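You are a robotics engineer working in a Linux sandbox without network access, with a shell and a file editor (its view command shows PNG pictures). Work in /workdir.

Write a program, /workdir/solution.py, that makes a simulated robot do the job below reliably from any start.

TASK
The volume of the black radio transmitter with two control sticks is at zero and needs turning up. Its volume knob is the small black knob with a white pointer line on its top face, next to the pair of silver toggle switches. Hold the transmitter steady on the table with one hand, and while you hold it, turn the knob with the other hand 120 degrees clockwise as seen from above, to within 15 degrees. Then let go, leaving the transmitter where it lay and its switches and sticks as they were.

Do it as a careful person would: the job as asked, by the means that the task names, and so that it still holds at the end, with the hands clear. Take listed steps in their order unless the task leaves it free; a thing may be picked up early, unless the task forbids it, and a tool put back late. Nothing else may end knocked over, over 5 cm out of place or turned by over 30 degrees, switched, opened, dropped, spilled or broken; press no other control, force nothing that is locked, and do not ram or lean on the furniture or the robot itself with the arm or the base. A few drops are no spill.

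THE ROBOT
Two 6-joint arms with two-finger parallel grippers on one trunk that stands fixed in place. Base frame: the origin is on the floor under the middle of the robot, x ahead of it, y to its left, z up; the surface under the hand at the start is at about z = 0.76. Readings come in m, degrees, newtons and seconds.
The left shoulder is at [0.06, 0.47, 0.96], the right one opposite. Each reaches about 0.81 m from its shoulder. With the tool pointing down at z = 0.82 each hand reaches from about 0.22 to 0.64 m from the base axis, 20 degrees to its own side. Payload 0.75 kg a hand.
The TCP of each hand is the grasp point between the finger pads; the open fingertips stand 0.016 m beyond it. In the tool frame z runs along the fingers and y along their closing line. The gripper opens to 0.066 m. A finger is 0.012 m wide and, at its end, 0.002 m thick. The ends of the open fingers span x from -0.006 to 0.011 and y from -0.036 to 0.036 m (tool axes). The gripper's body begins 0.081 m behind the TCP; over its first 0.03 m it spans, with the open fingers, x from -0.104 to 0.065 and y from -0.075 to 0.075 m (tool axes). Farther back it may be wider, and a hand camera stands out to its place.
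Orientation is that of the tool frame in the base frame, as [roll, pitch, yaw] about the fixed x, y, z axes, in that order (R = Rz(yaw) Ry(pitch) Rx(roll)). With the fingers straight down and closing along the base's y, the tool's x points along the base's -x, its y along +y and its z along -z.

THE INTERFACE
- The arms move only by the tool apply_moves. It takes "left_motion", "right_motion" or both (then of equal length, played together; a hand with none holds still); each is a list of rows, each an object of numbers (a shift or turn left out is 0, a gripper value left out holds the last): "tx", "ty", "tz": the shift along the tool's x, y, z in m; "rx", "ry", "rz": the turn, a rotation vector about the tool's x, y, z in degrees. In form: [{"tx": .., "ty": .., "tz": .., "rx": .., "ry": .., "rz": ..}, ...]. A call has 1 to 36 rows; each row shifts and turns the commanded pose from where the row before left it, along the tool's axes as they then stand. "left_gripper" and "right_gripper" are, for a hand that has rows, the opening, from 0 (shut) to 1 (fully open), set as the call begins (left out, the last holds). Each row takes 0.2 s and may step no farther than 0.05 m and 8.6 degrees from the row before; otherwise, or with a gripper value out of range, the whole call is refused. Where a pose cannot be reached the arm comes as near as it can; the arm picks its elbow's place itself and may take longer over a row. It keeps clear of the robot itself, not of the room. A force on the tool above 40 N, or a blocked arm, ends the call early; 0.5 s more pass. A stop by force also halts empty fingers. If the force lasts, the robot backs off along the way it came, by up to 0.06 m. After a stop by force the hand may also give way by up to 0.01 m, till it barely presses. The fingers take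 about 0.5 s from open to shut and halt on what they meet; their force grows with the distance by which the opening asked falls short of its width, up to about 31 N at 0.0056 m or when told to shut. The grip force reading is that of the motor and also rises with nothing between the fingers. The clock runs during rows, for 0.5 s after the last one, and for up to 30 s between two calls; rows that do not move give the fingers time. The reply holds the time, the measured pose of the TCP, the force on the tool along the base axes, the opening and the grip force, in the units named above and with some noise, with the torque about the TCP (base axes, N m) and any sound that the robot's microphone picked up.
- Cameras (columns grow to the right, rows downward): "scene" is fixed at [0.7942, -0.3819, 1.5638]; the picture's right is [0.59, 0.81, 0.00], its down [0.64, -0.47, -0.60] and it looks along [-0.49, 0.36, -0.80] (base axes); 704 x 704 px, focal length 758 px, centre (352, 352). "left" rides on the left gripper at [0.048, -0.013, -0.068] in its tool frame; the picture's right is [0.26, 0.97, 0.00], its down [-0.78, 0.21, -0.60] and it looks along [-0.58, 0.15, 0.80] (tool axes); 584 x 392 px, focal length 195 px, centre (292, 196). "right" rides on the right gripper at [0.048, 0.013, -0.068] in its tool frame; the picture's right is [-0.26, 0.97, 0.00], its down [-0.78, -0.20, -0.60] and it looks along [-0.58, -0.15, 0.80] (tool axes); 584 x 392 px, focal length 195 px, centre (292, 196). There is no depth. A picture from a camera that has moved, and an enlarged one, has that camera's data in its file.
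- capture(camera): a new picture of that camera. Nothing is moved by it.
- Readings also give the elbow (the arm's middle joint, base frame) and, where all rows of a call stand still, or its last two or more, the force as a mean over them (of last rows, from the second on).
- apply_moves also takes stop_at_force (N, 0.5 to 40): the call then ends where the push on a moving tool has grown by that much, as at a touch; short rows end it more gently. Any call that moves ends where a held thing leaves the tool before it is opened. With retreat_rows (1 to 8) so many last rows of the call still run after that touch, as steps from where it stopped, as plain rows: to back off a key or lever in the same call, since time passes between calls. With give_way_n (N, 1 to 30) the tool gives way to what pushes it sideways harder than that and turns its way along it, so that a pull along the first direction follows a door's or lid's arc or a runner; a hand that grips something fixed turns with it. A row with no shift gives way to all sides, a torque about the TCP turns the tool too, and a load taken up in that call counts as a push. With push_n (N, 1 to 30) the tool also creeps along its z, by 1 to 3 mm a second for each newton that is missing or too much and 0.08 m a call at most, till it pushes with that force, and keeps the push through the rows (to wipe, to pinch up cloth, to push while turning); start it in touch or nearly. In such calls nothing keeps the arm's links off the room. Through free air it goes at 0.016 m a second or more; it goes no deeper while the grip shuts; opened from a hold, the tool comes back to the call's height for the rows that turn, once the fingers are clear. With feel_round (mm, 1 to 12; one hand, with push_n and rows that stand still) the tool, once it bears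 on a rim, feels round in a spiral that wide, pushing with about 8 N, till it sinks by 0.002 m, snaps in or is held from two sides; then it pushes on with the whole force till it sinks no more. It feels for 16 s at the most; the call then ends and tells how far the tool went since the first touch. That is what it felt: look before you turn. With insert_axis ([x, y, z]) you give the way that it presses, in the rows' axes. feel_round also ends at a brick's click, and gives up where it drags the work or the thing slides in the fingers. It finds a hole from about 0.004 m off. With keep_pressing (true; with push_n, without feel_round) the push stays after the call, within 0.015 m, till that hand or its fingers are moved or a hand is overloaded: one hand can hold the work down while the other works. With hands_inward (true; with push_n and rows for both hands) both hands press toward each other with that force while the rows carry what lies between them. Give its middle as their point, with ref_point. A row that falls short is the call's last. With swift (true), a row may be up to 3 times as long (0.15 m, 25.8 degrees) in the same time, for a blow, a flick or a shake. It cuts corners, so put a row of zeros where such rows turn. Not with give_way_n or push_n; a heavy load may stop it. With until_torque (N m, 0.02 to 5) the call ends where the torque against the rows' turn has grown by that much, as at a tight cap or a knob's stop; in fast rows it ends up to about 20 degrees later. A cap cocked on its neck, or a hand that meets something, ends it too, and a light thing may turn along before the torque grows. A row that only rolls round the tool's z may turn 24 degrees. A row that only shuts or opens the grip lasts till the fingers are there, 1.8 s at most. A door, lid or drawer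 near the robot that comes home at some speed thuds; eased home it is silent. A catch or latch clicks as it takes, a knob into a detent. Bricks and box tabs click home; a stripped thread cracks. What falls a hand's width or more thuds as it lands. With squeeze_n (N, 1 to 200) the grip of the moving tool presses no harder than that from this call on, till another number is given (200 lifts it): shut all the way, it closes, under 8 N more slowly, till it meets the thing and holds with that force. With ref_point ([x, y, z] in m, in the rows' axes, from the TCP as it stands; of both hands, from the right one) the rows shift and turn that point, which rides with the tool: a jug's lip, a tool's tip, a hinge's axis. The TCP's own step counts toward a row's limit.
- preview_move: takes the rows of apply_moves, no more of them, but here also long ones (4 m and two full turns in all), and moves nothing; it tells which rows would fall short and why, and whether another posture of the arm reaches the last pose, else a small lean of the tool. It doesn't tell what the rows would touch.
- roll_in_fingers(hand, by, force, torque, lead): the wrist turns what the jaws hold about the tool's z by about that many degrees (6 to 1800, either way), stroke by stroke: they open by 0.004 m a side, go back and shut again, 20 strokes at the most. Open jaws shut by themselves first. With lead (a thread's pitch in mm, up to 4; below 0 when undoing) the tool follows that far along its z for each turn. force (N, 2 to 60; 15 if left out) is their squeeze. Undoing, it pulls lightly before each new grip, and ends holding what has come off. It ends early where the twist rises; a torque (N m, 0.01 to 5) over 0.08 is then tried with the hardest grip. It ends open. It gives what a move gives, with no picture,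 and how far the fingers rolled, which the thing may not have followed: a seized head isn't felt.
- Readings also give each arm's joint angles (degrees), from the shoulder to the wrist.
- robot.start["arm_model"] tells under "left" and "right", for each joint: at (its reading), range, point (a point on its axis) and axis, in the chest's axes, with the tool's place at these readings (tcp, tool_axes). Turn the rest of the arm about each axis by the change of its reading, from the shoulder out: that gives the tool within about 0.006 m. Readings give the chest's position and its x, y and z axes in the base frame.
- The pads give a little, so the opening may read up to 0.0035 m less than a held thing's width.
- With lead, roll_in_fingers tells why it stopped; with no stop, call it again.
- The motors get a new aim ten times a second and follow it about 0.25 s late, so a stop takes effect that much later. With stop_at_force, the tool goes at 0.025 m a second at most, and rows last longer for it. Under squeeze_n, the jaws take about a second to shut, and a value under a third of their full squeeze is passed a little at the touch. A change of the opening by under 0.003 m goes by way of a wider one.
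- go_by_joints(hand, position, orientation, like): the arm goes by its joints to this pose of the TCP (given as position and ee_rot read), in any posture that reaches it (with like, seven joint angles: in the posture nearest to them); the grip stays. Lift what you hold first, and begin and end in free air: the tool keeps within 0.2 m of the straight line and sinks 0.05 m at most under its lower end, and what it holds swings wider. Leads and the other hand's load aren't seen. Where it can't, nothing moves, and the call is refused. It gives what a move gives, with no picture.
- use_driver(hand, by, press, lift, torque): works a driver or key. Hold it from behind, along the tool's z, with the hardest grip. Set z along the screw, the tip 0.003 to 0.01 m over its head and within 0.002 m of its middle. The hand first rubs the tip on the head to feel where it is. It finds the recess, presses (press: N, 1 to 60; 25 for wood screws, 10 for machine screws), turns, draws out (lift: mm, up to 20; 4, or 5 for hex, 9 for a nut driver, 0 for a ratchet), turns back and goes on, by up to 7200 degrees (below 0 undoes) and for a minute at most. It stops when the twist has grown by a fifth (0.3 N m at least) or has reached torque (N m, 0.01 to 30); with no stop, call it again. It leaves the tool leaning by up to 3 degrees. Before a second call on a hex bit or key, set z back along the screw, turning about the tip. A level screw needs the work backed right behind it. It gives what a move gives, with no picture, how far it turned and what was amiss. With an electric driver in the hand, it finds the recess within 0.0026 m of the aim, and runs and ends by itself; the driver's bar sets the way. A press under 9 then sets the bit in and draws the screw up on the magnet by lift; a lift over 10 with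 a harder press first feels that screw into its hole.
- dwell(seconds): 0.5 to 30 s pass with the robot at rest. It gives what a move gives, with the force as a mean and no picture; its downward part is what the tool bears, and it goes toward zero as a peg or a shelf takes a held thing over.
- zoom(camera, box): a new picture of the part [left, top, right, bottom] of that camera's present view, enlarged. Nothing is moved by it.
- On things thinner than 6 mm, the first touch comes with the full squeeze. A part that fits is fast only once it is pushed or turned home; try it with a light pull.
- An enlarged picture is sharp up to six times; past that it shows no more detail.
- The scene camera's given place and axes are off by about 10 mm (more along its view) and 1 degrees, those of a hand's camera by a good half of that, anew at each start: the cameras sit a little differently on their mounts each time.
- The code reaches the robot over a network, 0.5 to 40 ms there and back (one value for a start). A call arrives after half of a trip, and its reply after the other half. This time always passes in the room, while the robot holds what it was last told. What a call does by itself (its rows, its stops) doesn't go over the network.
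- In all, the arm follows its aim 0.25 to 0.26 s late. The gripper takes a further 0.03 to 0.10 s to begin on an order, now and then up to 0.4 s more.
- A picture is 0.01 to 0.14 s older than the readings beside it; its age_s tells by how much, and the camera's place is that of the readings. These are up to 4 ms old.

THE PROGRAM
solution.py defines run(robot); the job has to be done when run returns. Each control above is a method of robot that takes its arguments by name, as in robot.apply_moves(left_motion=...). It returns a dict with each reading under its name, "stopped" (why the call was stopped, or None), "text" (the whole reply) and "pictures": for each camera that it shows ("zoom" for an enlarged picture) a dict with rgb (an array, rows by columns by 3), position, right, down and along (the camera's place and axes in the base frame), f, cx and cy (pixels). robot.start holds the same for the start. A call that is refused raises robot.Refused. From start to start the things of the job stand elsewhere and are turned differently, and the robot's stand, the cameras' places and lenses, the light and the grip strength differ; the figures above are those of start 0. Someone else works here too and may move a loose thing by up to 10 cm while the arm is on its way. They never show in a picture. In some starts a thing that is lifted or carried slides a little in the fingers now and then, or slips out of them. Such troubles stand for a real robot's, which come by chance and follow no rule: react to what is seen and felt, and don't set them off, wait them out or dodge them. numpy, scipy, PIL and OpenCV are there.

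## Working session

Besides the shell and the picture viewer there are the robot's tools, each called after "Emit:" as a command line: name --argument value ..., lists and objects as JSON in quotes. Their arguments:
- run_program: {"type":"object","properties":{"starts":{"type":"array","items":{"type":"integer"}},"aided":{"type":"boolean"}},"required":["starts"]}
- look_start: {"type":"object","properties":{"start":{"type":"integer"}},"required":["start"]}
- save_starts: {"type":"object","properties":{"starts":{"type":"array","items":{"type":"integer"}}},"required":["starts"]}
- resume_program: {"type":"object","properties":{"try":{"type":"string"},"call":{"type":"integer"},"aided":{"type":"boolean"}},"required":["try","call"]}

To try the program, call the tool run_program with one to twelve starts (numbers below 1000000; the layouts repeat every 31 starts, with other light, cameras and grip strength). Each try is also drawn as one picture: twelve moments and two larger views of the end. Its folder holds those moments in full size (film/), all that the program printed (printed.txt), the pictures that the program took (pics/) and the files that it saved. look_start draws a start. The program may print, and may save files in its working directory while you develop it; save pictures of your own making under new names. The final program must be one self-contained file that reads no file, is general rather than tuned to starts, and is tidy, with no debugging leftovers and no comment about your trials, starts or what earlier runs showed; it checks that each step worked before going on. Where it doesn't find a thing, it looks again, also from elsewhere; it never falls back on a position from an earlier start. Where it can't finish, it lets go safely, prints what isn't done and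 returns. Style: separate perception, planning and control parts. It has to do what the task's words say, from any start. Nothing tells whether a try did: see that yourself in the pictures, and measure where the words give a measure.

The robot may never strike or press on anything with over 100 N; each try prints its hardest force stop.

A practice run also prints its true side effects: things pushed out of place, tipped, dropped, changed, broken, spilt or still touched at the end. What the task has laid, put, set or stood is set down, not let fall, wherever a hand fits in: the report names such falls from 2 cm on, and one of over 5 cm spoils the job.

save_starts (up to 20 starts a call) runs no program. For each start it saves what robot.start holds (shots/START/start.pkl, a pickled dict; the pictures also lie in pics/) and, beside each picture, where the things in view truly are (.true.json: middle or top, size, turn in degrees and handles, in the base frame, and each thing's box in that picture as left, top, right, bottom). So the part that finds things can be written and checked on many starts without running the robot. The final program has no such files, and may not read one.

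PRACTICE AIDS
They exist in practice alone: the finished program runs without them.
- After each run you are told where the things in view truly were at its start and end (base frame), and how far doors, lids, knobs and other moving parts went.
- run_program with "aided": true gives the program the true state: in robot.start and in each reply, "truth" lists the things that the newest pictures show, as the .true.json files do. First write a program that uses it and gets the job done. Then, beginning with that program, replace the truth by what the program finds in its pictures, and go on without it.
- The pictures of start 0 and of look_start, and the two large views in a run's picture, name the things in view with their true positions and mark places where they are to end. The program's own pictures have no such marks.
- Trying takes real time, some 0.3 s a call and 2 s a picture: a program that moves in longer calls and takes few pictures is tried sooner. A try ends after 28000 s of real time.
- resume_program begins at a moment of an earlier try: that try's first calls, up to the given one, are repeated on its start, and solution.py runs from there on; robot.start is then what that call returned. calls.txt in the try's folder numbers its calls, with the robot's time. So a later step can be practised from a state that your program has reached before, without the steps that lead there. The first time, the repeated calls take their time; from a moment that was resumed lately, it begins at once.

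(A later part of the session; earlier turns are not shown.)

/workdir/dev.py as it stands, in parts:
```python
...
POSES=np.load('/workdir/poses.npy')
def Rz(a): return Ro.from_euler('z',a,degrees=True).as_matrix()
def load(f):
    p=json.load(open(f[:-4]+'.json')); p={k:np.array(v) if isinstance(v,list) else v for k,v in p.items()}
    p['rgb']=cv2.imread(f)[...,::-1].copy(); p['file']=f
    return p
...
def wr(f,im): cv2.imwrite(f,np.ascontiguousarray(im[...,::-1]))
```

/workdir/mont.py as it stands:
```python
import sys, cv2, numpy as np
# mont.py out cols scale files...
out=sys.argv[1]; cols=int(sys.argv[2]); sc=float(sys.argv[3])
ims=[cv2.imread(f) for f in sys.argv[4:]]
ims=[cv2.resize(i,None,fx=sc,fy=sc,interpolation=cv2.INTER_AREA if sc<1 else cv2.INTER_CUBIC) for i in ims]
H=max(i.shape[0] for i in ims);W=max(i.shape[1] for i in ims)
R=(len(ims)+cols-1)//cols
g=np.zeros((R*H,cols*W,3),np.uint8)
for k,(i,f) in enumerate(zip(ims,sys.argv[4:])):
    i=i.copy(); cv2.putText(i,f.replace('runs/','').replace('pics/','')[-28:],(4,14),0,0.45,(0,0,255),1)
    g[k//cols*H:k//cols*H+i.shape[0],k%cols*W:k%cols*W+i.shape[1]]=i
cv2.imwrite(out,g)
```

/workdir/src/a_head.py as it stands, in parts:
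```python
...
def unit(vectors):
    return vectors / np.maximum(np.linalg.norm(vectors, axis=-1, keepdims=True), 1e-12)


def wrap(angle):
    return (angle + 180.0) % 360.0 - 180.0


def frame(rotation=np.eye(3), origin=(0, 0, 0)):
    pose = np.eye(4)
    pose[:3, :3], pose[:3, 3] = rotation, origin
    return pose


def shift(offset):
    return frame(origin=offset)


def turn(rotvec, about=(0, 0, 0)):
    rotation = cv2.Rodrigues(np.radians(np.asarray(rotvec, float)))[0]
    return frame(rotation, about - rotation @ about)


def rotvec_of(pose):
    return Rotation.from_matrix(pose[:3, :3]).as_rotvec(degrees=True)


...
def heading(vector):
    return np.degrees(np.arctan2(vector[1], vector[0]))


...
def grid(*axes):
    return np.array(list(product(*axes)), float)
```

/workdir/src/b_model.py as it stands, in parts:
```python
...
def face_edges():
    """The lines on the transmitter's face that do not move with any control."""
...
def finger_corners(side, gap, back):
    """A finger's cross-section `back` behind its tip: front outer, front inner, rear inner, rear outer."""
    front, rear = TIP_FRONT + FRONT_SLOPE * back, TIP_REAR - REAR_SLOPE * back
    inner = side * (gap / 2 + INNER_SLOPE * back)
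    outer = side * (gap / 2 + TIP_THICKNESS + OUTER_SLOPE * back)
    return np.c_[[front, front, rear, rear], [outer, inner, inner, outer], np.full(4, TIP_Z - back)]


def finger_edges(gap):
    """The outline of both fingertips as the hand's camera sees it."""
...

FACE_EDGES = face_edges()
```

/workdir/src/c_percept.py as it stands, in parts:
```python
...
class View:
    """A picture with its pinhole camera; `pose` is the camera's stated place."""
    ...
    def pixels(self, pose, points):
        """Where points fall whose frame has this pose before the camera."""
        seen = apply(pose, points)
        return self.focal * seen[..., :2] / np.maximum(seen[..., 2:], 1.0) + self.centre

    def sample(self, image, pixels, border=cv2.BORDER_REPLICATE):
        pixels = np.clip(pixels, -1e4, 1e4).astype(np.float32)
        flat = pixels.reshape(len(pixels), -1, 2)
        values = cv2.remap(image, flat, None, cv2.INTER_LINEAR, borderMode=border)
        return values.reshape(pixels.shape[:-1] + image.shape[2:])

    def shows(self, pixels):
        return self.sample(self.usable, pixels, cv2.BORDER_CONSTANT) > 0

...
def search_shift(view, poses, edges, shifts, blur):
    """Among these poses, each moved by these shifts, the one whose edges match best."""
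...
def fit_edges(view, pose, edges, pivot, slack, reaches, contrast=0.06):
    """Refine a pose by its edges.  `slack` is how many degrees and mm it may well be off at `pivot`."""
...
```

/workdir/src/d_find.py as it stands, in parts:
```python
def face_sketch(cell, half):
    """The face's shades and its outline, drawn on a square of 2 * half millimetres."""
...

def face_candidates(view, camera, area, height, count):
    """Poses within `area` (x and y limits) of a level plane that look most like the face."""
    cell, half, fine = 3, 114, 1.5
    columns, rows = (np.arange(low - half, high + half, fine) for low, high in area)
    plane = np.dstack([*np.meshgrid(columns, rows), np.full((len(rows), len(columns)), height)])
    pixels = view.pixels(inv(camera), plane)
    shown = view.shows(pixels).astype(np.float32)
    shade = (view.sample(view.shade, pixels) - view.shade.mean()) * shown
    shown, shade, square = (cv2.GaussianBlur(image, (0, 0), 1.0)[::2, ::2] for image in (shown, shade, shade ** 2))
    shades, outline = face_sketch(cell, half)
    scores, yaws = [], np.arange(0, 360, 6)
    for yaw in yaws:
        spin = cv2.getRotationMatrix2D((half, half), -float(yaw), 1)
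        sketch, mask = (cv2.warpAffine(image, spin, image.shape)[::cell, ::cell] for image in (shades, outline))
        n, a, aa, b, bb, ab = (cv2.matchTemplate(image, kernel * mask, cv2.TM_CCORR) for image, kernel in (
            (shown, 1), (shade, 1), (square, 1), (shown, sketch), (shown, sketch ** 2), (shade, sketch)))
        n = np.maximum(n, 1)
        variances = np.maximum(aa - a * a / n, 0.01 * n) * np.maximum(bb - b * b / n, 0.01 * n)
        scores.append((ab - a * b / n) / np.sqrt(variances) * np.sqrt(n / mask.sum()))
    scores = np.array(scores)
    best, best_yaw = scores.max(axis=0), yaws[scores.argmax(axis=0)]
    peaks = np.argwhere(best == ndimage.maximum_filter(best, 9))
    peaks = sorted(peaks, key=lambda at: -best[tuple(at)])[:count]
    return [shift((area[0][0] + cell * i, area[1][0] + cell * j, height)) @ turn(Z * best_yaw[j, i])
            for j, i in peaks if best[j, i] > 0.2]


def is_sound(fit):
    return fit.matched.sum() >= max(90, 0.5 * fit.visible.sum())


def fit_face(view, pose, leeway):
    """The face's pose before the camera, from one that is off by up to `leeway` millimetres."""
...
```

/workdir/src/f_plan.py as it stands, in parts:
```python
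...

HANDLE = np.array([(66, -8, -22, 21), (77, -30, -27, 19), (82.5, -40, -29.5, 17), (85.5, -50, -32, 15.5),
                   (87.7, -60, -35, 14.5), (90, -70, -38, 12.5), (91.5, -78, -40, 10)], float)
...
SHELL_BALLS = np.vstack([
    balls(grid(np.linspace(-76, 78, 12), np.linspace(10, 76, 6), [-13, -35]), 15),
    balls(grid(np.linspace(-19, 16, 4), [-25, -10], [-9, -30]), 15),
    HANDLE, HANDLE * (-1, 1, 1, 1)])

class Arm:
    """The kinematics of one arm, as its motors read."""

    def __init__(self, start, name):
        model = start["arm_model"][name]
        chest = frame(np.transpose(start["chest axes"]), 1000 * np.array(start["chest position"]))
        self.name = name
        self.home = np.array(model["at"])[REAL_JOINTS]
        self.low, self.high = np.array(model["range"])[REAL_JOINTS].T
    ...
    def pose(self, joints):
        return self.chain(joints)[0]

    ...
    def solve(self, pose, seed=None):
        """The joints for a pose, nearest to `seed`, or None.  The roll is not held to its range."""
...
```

View /workdir/pics/m1.png

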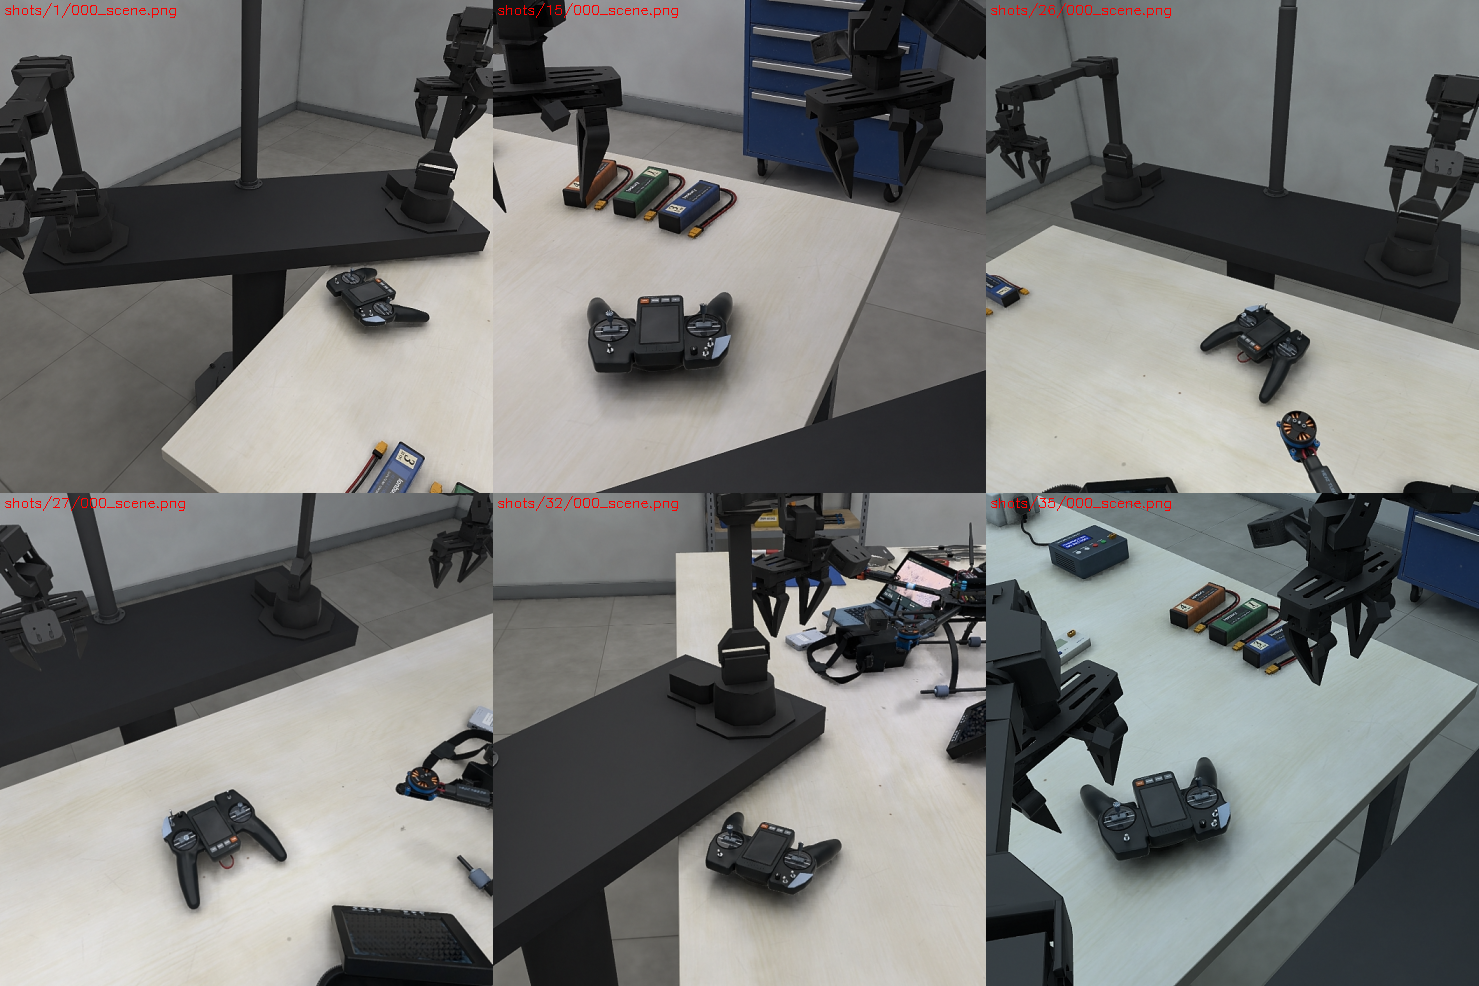

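```bash
cd /workdir && cat > t_dbg.py <<'EOF'
from dev import *
import time
exec(''.join(open(f'src/{f}.py').read() for f in('a_head','b_model','c_percept','d_find')))
ims=[]
for i in (15,24,32,35):
    s=pickle.load(open(f'shots/{i}/start.pkl','rb')); v=View(s['pictures']['scene'])
    P=POSES[i%31]; TX=frame(Rz(P[2]),[P[0]*1000,P[1]*1000,811.5])
    C=face_candidates(v,v.pose,((200,750),(-350,400)),814,8)
    print(i,[(int(np.linalg.norm(c[:2,3]-TX[:2,3])),int(wrap(heading(c[:3,0])-P[2]))) for c in C])
    f=fit_face(v,inv(v.pose)@TX,20); print(f.matched.sum(),f.visible.sum(),((v.pose@f.pose)[:3,3]-TX[:3,3]).round())
    pts=np.dstack([*np.meshgrid(np.arange(-150,150,.75),np.arange(150,-150,-.75)),np.full((400,400),2.5)])
    im=v.sample(v.rgb,v.pixels(inv(v.pose)@TX,pts)); ims.append((255*(im/255)**.6).astype(np.uint8))
sh,ol=face_sketch(3,150)
wr('pics/m.png',np.vstack([np.hstack(ims[:2]),np.hstack(ims[2:])]))
EOF
python t_dbg.py
```

```text
15 [(535, -156), (553, -138), (510, -174), (314, 17), (102, -12), (458, -174), (157, -174), (143, 173)]
87 504 [-7.  9. -2.]
24 [(431, 71), (24, 0), (402, 71), (108, 29), (98, 0), (145, 179), (139, 101), (68, 59)]
411 504 [-7.  0. 20.]
32 [(301, -51), (79, 2), (261, -57), (218, -171), (37, 26), (40, 2), (200, 176), (495, 176)]
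143 504 [ 25. -21.   5.]
35 [(209, -90), (413, 35), (97, -12), (16, 0), (171, 179), (318, -48), (168, -162), (153, -102)]
470 504 [ -7. -13.  -2.]
```

View /workdir/pics/m.png

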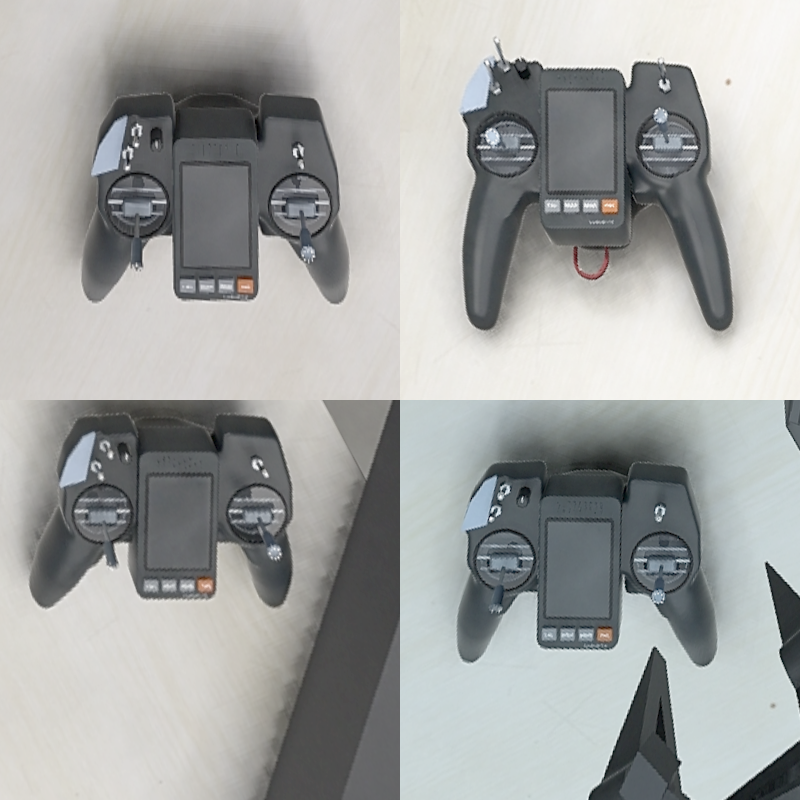

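```bash
cd /workdir && python - <<'EOF'
import re
b=open('src/b_model.py').read()
f=open('src/f_plan.py').read()
# move ball models to the model part
i=f.index('HANDLE = np.array'); j=f.index('class Arm:')
blk=f[i:j]
f=f[:i]+f[j:]
b=b.replace('FACE_EDGES = face_edges()\n','FACE_EDGES = face_edges()\n\n'+blk.rstrip()+'\n')
open('src/b_model.py','w').write(b); open('src/f_plan.py','w').write(f)
d=open('src/d_find.py').read()
i=d.index('def face_candidates'); j=d.index('def is_sound')
new='''def shell_sketch(sight, cell, half):
    """The dark shell on a light table, as seen along `sight`, and the part of the drawing that counts."""
    shell = np.zeros((2 * half + 1, 2 * half + 1), np.float32)
    for *centre, radius in SHELL_BALLS:
        at = (centre - sight * centre[2] / sight[2])[:2] + half
        cv2.ellipse(shell, (tuple(at), (2 * radius / -sight[2], 2 * radius), heading(sight)), 1, -1)
    return -cv2.GaussianBlur(shell, (0, 0), cell), cv2.dilate(shell, np.ones((41, 41)))


def likeness(shade, shown, sketch, mask):
    """The correlation of a sketch with a partly shown picture, at every shift."""
    n, a, aa, b, bb, ab = (cv2.matchTemplate(image, kernel * mask, cv2.TM_CCORR) for image, kernel in (
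        (shown, 1), (shade * shown, 1), (shade ** 2 * shown, 1),
        (shown, sketch), (shown, sketch ** 2), (shade * shown, sketch)))
    n = np.maximum(n, 1)
    variances = np.maximum(aa - a * a / n, 0.01 * n) * np.maximum(bb - b * b / n, 0.01 * n)
    return (ab - a * b / n) / np.sqrt(variances) * np.sqrt(n / mask.sum())


def face_candidates(view, camera, area, height, count):
    """Poses within `area` (x and y limits) of a level plane that look most like the transmitter."""
    cell, half = 3, 135
    columns, rows = (np.arange(low - half, high + half, cell / 2) for low, high in area)
    plane = np.dstack([*np.meshgrid(columns, rows), np.full((len(rows), len(columns)), height)])
    pixels = view.pixels(inv(camera), plane)
    shown = view.shows(pixels)[::2, ::2].astype(np.float32)
    shade = cv2.GaussianBlur(view.sample(view.shade, pixels) - view.shade.mean(), (0, 0), 1.0)[::2, ::2]
    sight = unit(np.r_[np.mean(area, axis=1), height] - camera[:3, 3])
    scores, yaws, face = [], np.arange(0, 360, 6), face_sketch(cell, half)
    for yaw in yaws:
        spin = cv2.getRotationMatrix2D((half, half), -float(yaw), 1)
        shell = shell_sketch(sight @ turn(Z * yaw)[:3, :3], cell, half)
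        scores.append(sum(
            likeness(shade, shown, *(cv2.warpAffine(image, spin, image.shape)[::cell, ::cell] for image in sketch))
            for sketch in (face, shell)))
    scores = np.array(scores)
    best, best_yaw = scores.max(axis=0), yaws[scores.argmax(axis=0)]
    peaks = np.argwhere(best == ndimage.maximum_filter(best, 9))
    peaks = sorted(peaks, key=lambda at: -best[tuple(at)])[:count]
    SC[:]=[best[j,i] for j,i in peaks]
    return [shift((area[0][0] + cell * i, area[1][0] + cell * j, height)) @ turn(Z * best_yaw[j, i])
            for j, i in peaks if best[j, i] > 0.4]

SC=[]
'''
open('src/d_find.py','w').write(d[:i]+new+'\n'+d[j:])
EOF
cat > t_scene.py <<'EOF'
from dev import *
import time,sys
exec(''.join(open(f'src/{f}.py').read() for f in('a_head','b_model','c_percept','d_find')))
for i in map(int,sys.argv[2:]):
    s=pickle.load(open(f'shots/{i}/start.pkl','rb')); v=View(s['pictures'][sys.argv[1]])
    P=POSES[i%31]; TX=frame(Rz(P[2]),[P[0]*1000,P[1]*1000,811.5])
    t=time.time(); C=face_candidates(v,v.pose,((200,750),(-300,400)),814,3); t1=time.time()-t
    if not C: print(i,'none'); continue
    fs=[fit_face(v,inv(v.pose)@c,9) for c in C[:2]]
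    e=v.pose@fs[0].pose
    print(i,round(t1,1),round(time.time()-t,1),np.round(SC,2),[(int(np.linalg.norm(c[:2,3]-TX[:2,3])),int(wrap(heading(c[:3,0])-P[2])),int(f.matched.sum()),int(f.visible.sum())) for c,f in zip(C,fs)],(e[:3,3]-TX[:3,3]).round(),rotvec_of(e@inv(TX)).round(1),flush=True)
EOF
export OMP_NUM_THREADS=1; (python t_scene.py scene $(seq 0 19) > /tmp/a.txt & python t_scene.py scene $(seq 20 39) > /tmp/b.txt; wait); cat /tmp/a.txt /tmp/b.txt
```

```text
0 3.1 3.8 [1.49 1.1  0.93] [(8, 2, 445, 504), (45, -177, 187, 504)] [10. -5.  4.] [-0.4 -0.1 -0.6]
1 3.2 3.9 [1.2  0.86 0.79] [(22, -3, 334, 504), (307, 152, 20, 504)] [-19.  -9.   9.] [-0.4  1.1  0.4]
2 3.2 3.9 [1.53 1.1  0.9 ] [(18, -1, 411, 504), (64, 178, 169, 504)] [-4.  6. 16.] [ 0.5  2.1 -0.3]
3 2.9 3.6 [1.48 0.82 0.8 ] [(12, 3, 456, 504), (39, 177, 202, 504)] [13.  0. 11.] [-0.  -0.1  0.8]
4 3.1 3.7 [1.59 1.02 0.84] [(32, 0, 392, 504), (78, 179, 165, 504)] [-18.  -2.  17.] [-0.5  1.  -0.6]
5 2.9 3.6 [1.45 0.92 0.83] [(13, 1, 377, 504), (58, 175, 181, 504)] [-12.  -4.   6.] [-1.3  0.3 -0.6]
6 3.0 3.7 [1.58 1.05 0.89] [(6, -1, 377, 504), (60, 178, 172, 504)] [2. 2. 8.] [ 0.4  0.4 -1.2]
7 3.0 3.7 [1.51 1.05 0.82] [(6, -2, 460, 504), (48, 177, 209, 504)] [ 3.  2. -4.] [-0.8 -0.2 -0.5]
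8 3.1 3.8 [1.47 1.09 0.89] [(17, 1, 463, 504), (43, -172, 125, 504)] [15. -1. -0.] [ 0.2 -1.1  0. ]
9 3.1 3.7 [1.49 0.96 0.92] [(10, 2, 390, 504), (54, -177, 207, 504)] [12. -4.  5.] [ 0.2 -0.8 -0.4]
10 3.3 4.0 [1.44 1.03 0.91] [(7, 3, 382, 504), (55, 177, 164, 504)] [12. -3.  5.] [ 0.5 -0.2  0.6]
11 3.3 3.9 [1.53 1.02 0.88] [(11, 1, 403, 504), (58, -178, 168, 504)] [-3.  4.  6.] [0.3 0.5 0. ]
12 3.2 3.8 [1.56 0.89 0.81] [(19, 2, 396, 504), (65, -177, 150, 504)] [ 3. -7. 20.] [0.  0.5 1. ]
13 3.8 5.2 [1.44 0.8  0.79] [(5, 2, 463, 504), (399, -9, 16, 482)] [-8.  7.  7.] [-0.  -0.3  0.1]
14 4.8 5.5 [1.47 1.1  0.86] [(25, -1, 410, 504), (36, -175, 207, 504)] [14. 11. -6.] [ 0.5 -1.2 -0.3]
15 2.8 3.5 [1.19 0.98 0.89] [(29, 0, 453, 504), (99, -18, 46, 504)] [10.  9. 21.] [ 0.2 -1.1  0.4]
16 3.2 3.9 [1.47 1.07 0.89] [(15, 1, 381, 504), (63, -178, 144, 504)] [  1.  11. -10.] [ 0.4 -0.9 -0.1]
17 3.2 3.9 [1.57 1.13 0.83] [(17, 0, 373, 504), (44, -174, 139, 504)] [24. -5.  9.] [-0.  -0.3 -0.1]
18 3.1 3.8 [1.45 1.   0.87] [(19, -3, 400, 504), (44, -177, 131, 504)] [ -3.  -5. -28.] [ 0.1 -0.5 -0.8]
19 3.3 3.9 [1.45 1.01 0.81] [(23, -3, 428, 504), (35, -177, 168, 502)] [ 16.  -8. -14.] [-1.  -1.4 -0.7]
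20 3.1 3.8 [1.63 1.04 0.87] [(21, 0, 381, 504), (70, 174, 156, 504)] [-17. -13.  -1.] [-0.5  0.7  0.4]
21 3.0 3.7 [1.46 0.94 0.91] [(13, 1, 460, 504), (219, 115, 39, 504)] [-6.  7.  8.] [1.2 0.6 0.1]
22 3.3 4.0 [1.6  1.1  0.88] [(21, 0, 437, 504), (75, -173, 137, 504)] [-24.  -2.  -6.] [-0.4  1.1  0.5]
23 3.0 3.7 [1.6  0.91 0.85] [(14, 1, 397, 504), (46, -178, 198, 504)] [17. -2.  9.] [-0.3 -0.9  0.1]
24 3.0 3.7 [1.44 1.05 0.88] [(23, 0, 412, 504), (80, -174, 160, 504)] [-7.  0. 20.] [0.6 0.4 0.1]
25 2.9 3.5 [1.54 1.01 0.84] [(11, -1, 448, 504), (61, 178, 162, 504)] [-12.  -2.  -8.] [ 0.2  0.2 -0.4]
26 3.0 3.7 [1.36 0.99 0.94] [(14, -2, 294, 504), (49, -176, 129, 504)] [ -8. -16. -12.] [-0.3 -0.6  0.7]
27 3.0 3.7 [1.55 1.03 0.89] [(5, -1, 382, 504), (50, -175, 149, 504)] [ 8. -6.  6.] [ 0.4 -0.3 -0.4]
28 3.2 3.9 [1.54 1.03 0.75] [(13, 2, 390, 504), (54, 176, 200, 504)] [ 8. -2. -4.] [ 0.3 -0.2  0.9]
29 3.1 3.8 [1.45 1.02 0.93] [(18, -2, 446, 504), (76, -176, 129, 504)] [ -5. -23.  -3.] [-0.3 -0.5 -0.8]
30 3.4 4.1 [1.58 1.05 0.82] [(21, 2, 382, 504), (70, -177, 122, 504)] [-16. -12.   1.] [0.6 0.6 1. ]
31 3.2 3.9 [1.46 1.04 0.96] [(14, 2, 419, 504), (68, 176, 153, 504)] [-7. -9.  5.] [-0.6  0.1  0.5]
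32 3.2 3.9 [1.26 0.82 0.79] [(40, 2, 449, 504), (343, -51, 20, 496)] [ 19. -23. -10.] [-0.9 -1.3 -0.8]
33 3.9 5.4 [1.37 0.91 0.82] [(24, -1, 402, 504), (51, 172, 159, 504)] [ 11. -18.  -4.] [ 0.  -0.6  0.7]
34 4.4 5.1 [1.51 0.99 0.78] [(12, -2, 389, 504), (62, -176, 147, 504)] [10. 12.  5.] [-0.2 -0.3 -1. ]
35 2.9 3.6 [1.43 0.83 0.8 ] [(14, 0, 470, 504), (400, 41, 48, 474)] [ -7. -13.  -2.] [-0.4 -0.  -1.2]
36 3.1 3.7 [1.5  0.88 0.79] [(5, 1, 344, 504), (48, -178, 120, 504)] [-15. -16. -17.] [-0.4 -0.4  0.6]
37 3.1 3.8 [1.51 1.03 0.88] [(10, 4, 395, 504), (66, -175, 150, 504)] [ 0. -1. 10.] [0.4 0.2 0.5]
38 3.2 3.9 [1.51 1.04 0.85] [(12, -2, 373, 504), (52, 177, 199, 504)] [14. -4.  6.] [ 0.4  0.  -0.5]
39 3.1 3.8 [1.54 1.08 0.89] [(25, 1, 371, 504), (55, -178, 136, 504)] [-0. -8. 17.] [-0.3  0.2  0.1]
```

```bash
cd /workdir && cat > t_s.py <<'EOF'
from dev import *
for i in range(40):
    s=pickle.load(open(f'shots/{i}/start.pkl','rb'))
    things={}
    for c in('scene','left','right'):
        for t in json.load(open(f'shots/{i}/pics/000_{c}.true.json'))['things']: things[t['name']]=t
    oth={k:(v.get('centre') or v.get('top')) for k,v in things.items() if not any(w in k for w in('transmitter','stick','gimbal'))}
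    print(i,s['left_position'],s['left_ee_rot'],s['right_position'],s['right_ee_rot'],s['chest position'],oth)
L=pickle.load(open('runs/008_start13/log.pkl','rb'))
print([(r['left_finger_gap'],r['right_finger_gap']) for n,r in L if n=='apply_moves'][:22])
print(s['arm_model']['left']['range'])
EOF
python t_s.py | cut -c1-220
```

```text
0 [0.2836, 0.0614, 1.0859] [179.3, -0.4, 179.9] [0.399, -0.2659, 1.0479] [-179.7, -0.5, 180.0] [-0.0, -0.0002, 0.9601] {'blue battery plug': [0.538, -0.534, 0.764]}
1 [0.2914, 0.301, 1.1715] [179.6, -0.4, 180.0] [0.3959, -0.4699, 1.0363] [-179.9, -0.5, 179.9] [-0.0001, -0.0, 0.9601] {}
2 [0.3121, 0.1679, 1.0475] [179.5, -0.4, 179.9] [0.3176, -0.1565, 1.0476] [-179.5, -0.4, -180.0] [0.0, 0.0001, 0.96] {'blue battery plug': [0.538, -0.334, 0.764], 'blue flight battery': [0.575, -0.39, 0.777]}
3 [0.3564, 0.2187, 1.0473] [179.5, -0.6, 179.9] [0.2686, -0.1076, 1.0753] [-179.5, -0.3, -179.9] [0.0, 0.0001, 0.9598] {}
4 [0.333, 0.1191, 1.0464] [179.4, -0.5, -180.0] [0.2702, -0.1053, 1.0769] [-179.5, -0.3, -179.9] [-0.0, -0.0, 0.9601] {}
5 [0.3306, 0.1277, 1.0471] [179.4, -0.5, 179.9] [0.2744, -0.0937, 1.0911] [-179.4, -0.3, -179.9] [-0.0, -0.0001, 0.9601] {}
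6 [0.2663, 0.1158, 1.0837] [179.4, -0.2, 180.0] [0.3144, -0.1629, 1.0925] [-179.6, -0.4, 180.0] [0.0002, 0.0, 0.96] {'blue battery plug': [0.588, -0.284, 0.764]}
7 [0.2706, 0.1045, 1.1053] [179.5, -0.3, 179.9] [0.398, -0.2531, 1.0479] [-179.6, -0.5, -179.9] [-0.0001, -0.0002, 0.9599] {'blue battery plug': [0.538, -0.434, 0.764], 'blue flight battery': [0.575, -0.49, 0.777], 'gree
8 [0.2828, 0.2134, 1.1284] [179.8, -0.4, 179.9] [0.2727, -0.0995, 1.0719] [-179.4, -0.3, -179.9] [0.0, -0.0001, 0.96] {}
9 [0.308, 0.2828, 1.1562] [179.7, -0.5, 179.9] [0.2837, -0.0592, 1.0467] [-179.3, -0.3, -179.9] [-0.0, -0.0, 0.96] {}
10 [0.2661, 0.1168, 1.0692] [179.4, -0.3, 179.9] [0.321, -0.1499, 1.0474] [-179.5, -0.3, -179.9] [-0.0001, -0.0001, 0.96] {'blue battery plug': [0.538, -0.334, 0.764], 'blue flight battery': [0.575, -0.39, 0.777]}
11 [0.2815, 0.0692, 1.0471] [179.4, -0.3, 179.9] [0.3664, -0.2021, 1.0477] [-179.4, -0.5, 180.0] [-0.0001, -0.0, 0.9598] {}
12 [0.3336, 0.1196, 1.0468] [179.4, -0.5, 180.0] [0.3623, -0.2087, 1.0479] [-179.6, -0.5, -179.9] [0.0001, -0.0001, 0.9602] {}
13 [0.3094, 0.1723, 1.083] [179.5, -0.4, 179.9] [0.3347, -0.1152, 1.0463] [-179.4, -0.5, -179.9] [-0.0, -0.0001, 0.9599] {}
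14 [0.2722, 0.1009, 1.0881] [179.4, -0.3, 179.9] [0.335, -0.1139, 1.0462] [-179.4, -0.5, -179.9] [0.0, 0.0001, 0.9601] {}
15 [0.314, 0.3292, 1.0878] [179.6, -0.5, -180.0] [0.2898, 0.0085, 1.0461] [-179.3, -0.3, -179.9] [-0.0001, 0.0, 0.9598] {}
16 [0.3303, 0.1286, 1.0472] [179.5, -0.4, -180.0] [0.3148, -0.1629, 1.0474] [-179.4, -0.4, -179.9] [-0.0001, 0.0001, 0.9599] {}
17 [0.2817, 0.0711, 1.0472] [179.4, -0.3, 180.0] [0.3132, -0.1655, 1.0916] [-179.6, -0.4, -180.0] [0.0001, 0.0001, 0.96] {}
18 [0.2989, 0.1905, 1.1272] [179.6, -0.3, 179.9] [0.2806, -0.0737, 1.0464] [-179.3, -0.4, -180.0] [0.0001, 0.0001, 0.96] {}
19 [0.3317, 0.1246, 1.0473] [179.4, -0.4, 179.9] [0.2664, -0.1159, 1.0931] [-179.4, -0.3, -179.9] [0.0001, 0.0001, 0.9601] {}
20 [0.2752, 0.0933, 1.085] [179.5, -0.3, 179.9] [0.2669, -0.1144, 1.08] [-179.5, -0.2, 180.0] [0.0, 0.0, 0.96] {}
21 [0.2701, 0.1075, 1.1095] [179.4, -0.3, 179.9] [0.3304, -0.128, 1.0479] [-179.6, -0.4, -179.9] [0.0001, 0.0001, 0.9601] {}
22 [0.3351, 0.1156, 1.047] [179.4, -0.4, 180.0] [0.3202, -0.1512, 1.0482] [-179.6, -0.4, -179.9] [-0.0001, -0.0001, 0.9601] {}
23 [0.2884, 0.0318, 1.046] [179.3, -0.4, 179.9] [0.4262, -0.3401, 1.048] [-179.8, -0.5, -180.0] [-0.0, 0.0001, 0.96] {'blue battery plug': [0.538, -0.434, 0.764], 'blue flight battery': [0.575, -0.49, 0.777], 'blue batte
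24 [0.3057, 0.1791, 1.0758] [179.5, -0.4, 179.9] [0.2725, -0.1001, 1.071] [-179.5, -0.3, -179.9] [-0.0, 0.0, 0.9601] {}
25 [0.2605, 0.1279, 1.091] [179.3, -0.3, 179.9] [0.2811, -0.0703, 1.0466] [-179.3, -0.3, 179.8] [-0.0, -0.0001, 0.9599] {}
26 [0.3633, 0.4584, 1.1304] [-179.9, -0.5, 180.0] [0.3963, -0.4692, 1.0373] [179.9, -0.4, 179.9] [0.0001, -0.0, 0.9598] {'blue battery plug': [0.538, -0.434, 0.764], 'blue battery plus lead': [0.535, -0.539, 0.764], 'blu
27 [0.3524, 0.6861, 1.0353] [-178.8, -1.6, 180.0] [0.3057, -0.1788, 1.0837] [-179.6, -0.2, -179.9] [0.0, -0.0, 0.9599] {'video receiver': [0.61, 0.706, 0.77], 'first goggles side strap': [0.616, 0.624, 0.778], 'first rec
28 [0.3091, 0.1743, 1.1004] [179.5, -0.4, 180.0] [0.2695, -0.1072, 1.0737] [-179.5, -0.4, -179.9] [-0.0001, 0.0001, 0.9603] {}
29 [0.2702, 0.1057, 1.0893] [179.4, -0.3, 179.9] [0.3261, -0.1379, 1.0471] [-179.5, -0.4, 180.0] [-0.0, 0.0003, 0.96] {}
30 [0.276, 0.0889, 1.1088] [179.4, -0.4, 179.9] [0.3168, -0.1586, 1.0901] [-179.5, -0.4, -179.9] [-0.0, -0.0001, 0.96] {}
31 [0.2788, 0.0812, 1.0789] [179.4, -0.4, 179.9] [0.3913, -0.2455, 1.0479] [-179.7, -0.5, -179.9] [0.0001, 0.0, 0.9601] {'blue battery plug': [0.538, -0.534, 0.764]}
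32 [0.2995, 0.2931, 1.1578] [179.6, -0.4, -180.0] [0.3959, -0.4698, 1.0359] [-179.9, -0.5, 179.9] [0.0, 0.0, 0.96] {}
33 [0.3154, 0.1622, 1.1026] [179.5, -0.4, 180.0] [0.3137, -0.1643, 1.0479] [-179.6, -0.4, -179.9] [0.0, 0.0001, 0.9601] {'blue battery plug': [0.538, -0.334, 0.764], 'blue flight battery': [0.575, -0.39, 0.777]}
34 [0.3022, 0.1847, 1.0937] [179.4, -0.5, 180.0] [0.34, -0.0966, 1.0462] [-179.4, -0.5, -179.9] [-0.0, 0.0, 0.9599] {}
35 [0.3635, 0.2066, 1.0472] [179.6, -0.6, 179.9] [0.2762, -0.0891, 1.0912] [-179.4, -0.3, 180.0] [-0.0001, -0.0001, 0.96] {}
36 [0.3211, 0.1499, 1.0678] [179.4, -0.4, 179.9] [0.3171, -0.1588, 1.0955] [-179.5, -0.4, -180.0] [0.0001, -0.0001, 0.9601] {}
37 [0.3236, 0.1451, 1.0474] [179.4, -0.4, 179.9] [0.3208, -0.1492, 1.0476] [-179.5, -0.4, 180.0] [0.0001, -0.0, 0.96] {'blue battery plug': [0.588, -0.284, 0.764], 'blue flight battery': [0.625, -0.34, 0.777], 'blue batt
38 [0.27, 0.1061, 1.1064] [179.4, -0.4, 180.0] [0.3824, -0.2415, 1.0476] [-179.6, -0.4, -179.9] [-0.0, 0.0, 0.9603] {'blue flight battery': [0.575, -0.49, 0.777], 'blue battery minus lead': [0.538, -0.533, 0.764], 'green
39 [0.3341, 0.2517, 1.0484] [179.7, -0.5, -180.0] [0.2855, -0.0523, 1.0695] [-179.3, -0.4, -179.9] [0.0, -0.0, 0.96] {'front right motor': [0.737, 0.427, 0.97]}
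[(0.0659, 0.0658), (0.0659, 0.0658), (0.0659, 0.0658), (0.0659, 0.0501), (0.0659, 0.0327), (0.0659, 0.0179), (0.0659, 0.0), (0.0659, 0.0656), (0.0659, 0.0656), (0.0659, 0.0656), (0.0659, 0.0656), (0.0659, 0.0656), (0.065
[[-175.0, 175.0], [-104.0, 70.0], [0.0, 0.0], [2.0, 178.0], [-175.0, 175.0], [-105.0, 126.0], [-175.0, 175.0]]
```

```bash
cd /workdir && ls runs/008_start13/pics | head -60 | tr '\n' ' '; ls runs/006_start8/pics | tr '\n' ' '; python mont.py pics/m.png 3 0.8 $(ls runs/008_start13/pics/*.png | sed -n '4,15p')
```

```text
000_left.json 000_left.png 000_right.json 000_right.png 000_scene.json 000_scene.png 005_right.json 005_right.png 006_zoom.json 006_zoom.png 008_right.json 008_right.png 009_zoom.json 009_zoom.png 012_right.json 012_right.png 013_zoom.json 013_zoom.png 015_right.json 015_right.png 016_zoom.json 016_zoom.png 018_right.json 018_right.png 019_zoom.json 019_zoom.png 024_zoom.json 024_zoom.png 027_zoom.json 027_zoom.png 029_zoom.json 029_zoom.png 031_zoom.json 031_zoom.png 034_zoom.json 034_zoom.png 036_zoom.json 036_zoom.png 042_left.json 042_left.png 043_zoom.json 043_zoom.png 045_left.json 045_left.png 046_zoom.json 046_zoom.png 049_left.json 049_left.png 050_zoom.json 050_zoom.png 052_left.json 052_left.png 053_zoom.json 053_zoom.png 055_left.json 055_left.png 056_zoom.json 056_zoom.png 061_zoom.json 061_zoom.png 000_left.json 000_left.png 000_right.json 000_right.png 000_scene.json 000_scene.png 003_zoom.json 003_zoom.png 004_zoom.json 004_zoom.png 005_zoom.json 005_zoom.png 006_zoom.json 006_zoom.png 007_zoom.json 007_zoom.png 010_right.json 010_right.png 011_zoom.json 011_zoom.png 013_right.json 013_right.png 014_zoom.json 014_zoom.png 016_right.json 016_right.png 017_zoom.json 017_zoom.png 020_right.json 020_right.png 021_zoom.json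 021_zoom.png 023_right.json 023_right.png 024_zoom.json 024_zoom.png 027_right.json 027_right.png 028_zoom.json 028_zoom.png 031_right.json 031_right.png 032_zoom.json 032_zoom.png 034_zoom.json 034_zoom.png 035_zoom.json 035_zoom.png 038_zoom.json 038_zoom.png 039_zoom.json 039_zoom.png 041_zoom.json 041_zoom.png 042_zoom.json 042_zoom.png 
```

View /workdir/pics/m.png

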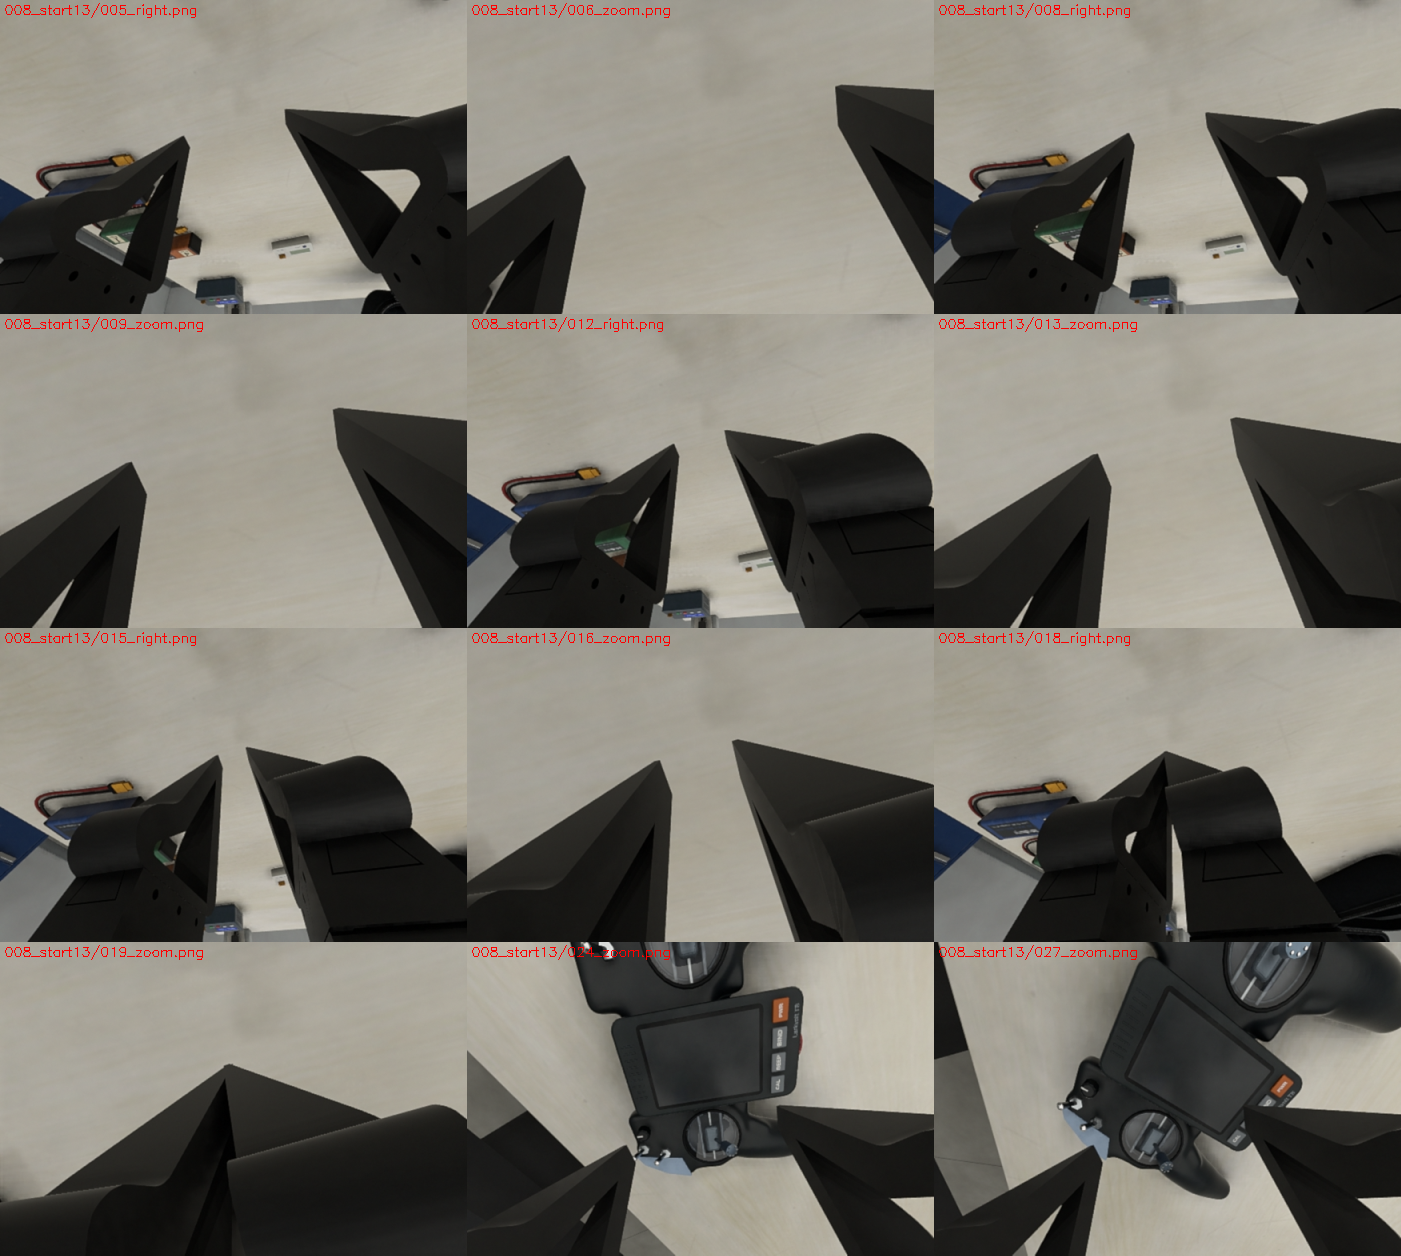

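```bash
cd /workdir && cat > t_mask.py <<'EOF'
from dev import *
exec(''.join(open(f'src/{f}.py').read() for f in('a_head','b_model','c_percept','d_find')))
L=pickle.load(open('runs/008_start13/log.pkl','rb'))
def tool(r,h): return frame(Ro.from_euler('xyz',r[h+'_ee_rot'],degrees=True).as_matrix(),1000*np.array(r[h+'_position']))
def finger_hull(side,gap):
    hump=[(x,side*(gap/2+y),z) for x,y,z in((21,2,-36),(22,30,-38),(22,42,-52),(20,42,-75),(-30,0,-85),(-25,2,-50))]
    return np.vstack([finger_corners(side,gap,0),hump])
ims=[];mount={}
for k,(n,r) in enumerate(L):
    if n in('start','apply_moves'): last=r
    if n=='capture':
        h=list(r['pictures'])[0]; gap=1000*last[h+'_finger_gap']
        if h not in mount:
            z=View(L[k+1][1]['pictures']['zoom']); nom=inv(z.pose)@tool(last,h); E=finger_edges(gap)
            st=np.arange(-14,15,1.)
            p=search_shift(z,[nom],E,grid(st,st,st),1.0); f=fit_edges(z,p,E,(0,0,16),(0.5,5),(3,2,1,.6),.3)
            print(h,f.matched.sum(),f.visible.sum(),len(E.points),(inv(nom)@f.pose)[:3,3],f.spread); mount[h]=f.pose
        v=View(r['pictures'][h]); im=(255*(v.rgb/255)**.6).astype(np.uint8)
        for s in(-1,1):
            cv2.polylines(im,[cv2.convexHull(np.int32(v.pixels(mount[h],finger_hull(s,gap))))],True,(255,0,0),1)
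        ims.append(im)
ims=[ims[i] for i in(0,2,3,5,7,8)]
wr('pics/m.png',np.vstack([np.hstack(ims[:2]),np.hstack(ims[2:4]),np.hstack(ims[4:6])]))
EOF
python t_mask.py
```

```text
right 106 106 108 [-1.06  1.21  8.29] 0.15112715163946006
left 91 91 108 [ 7.18 -0.26 -0.99] 0.15297624948139685
```

View /workdir/pics/m.png

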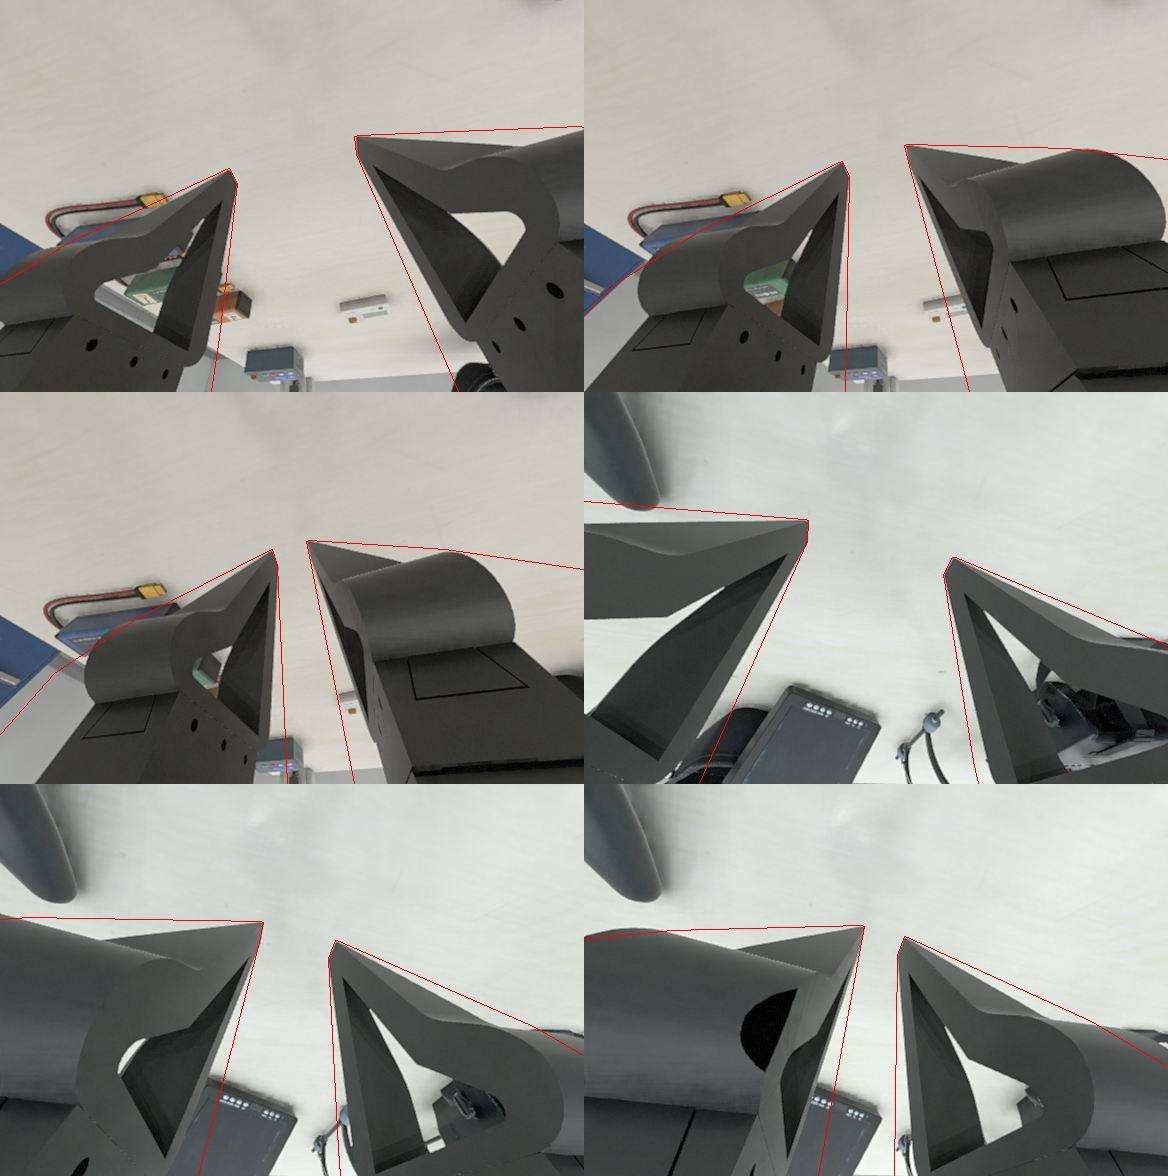

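```bash
cd /workdir && cat > t_tri.py <<'EOF'
from dev import *
def ray(i,uv):
    p=load(f'shots/{i}/pics/000_scene.png'); d=p['along']+p['right']*(uv[0]-p['cx'])/p['f']+p['down']*(uv[1]-p['cy'])/p['f']
    return p['position'],d/np.linalg.norm(d)
def tri(*obs):
    A=0;b=0
    for i,uv in obs:
        o,d=ray(i,np.array(uv)/.7); M=np.eye(3)-np.outer(d,d); A=A+M;b=b+M@o
    return np.linalg.solve(A,b)*1000
print('left front top',tri((1,(488,232)),(27,(357,628-493)),(32,(826-493,707-493)),(26,(1457-986,298))))
print('left front bottom',tri((1,(486,250)),(27,(357,645-493)),(32,(824-493,733-493)),(26,(1452-986,324))))
print('right front top',tri((1,(24,262)),(26,(86,200))))
EOF
python t_tri.py
```

```text
left front top [208.15 561.87 856.77]
left front bottom [206.84 573.3  791.18]
right front top [ 171.71 -599.85  863.15]
```

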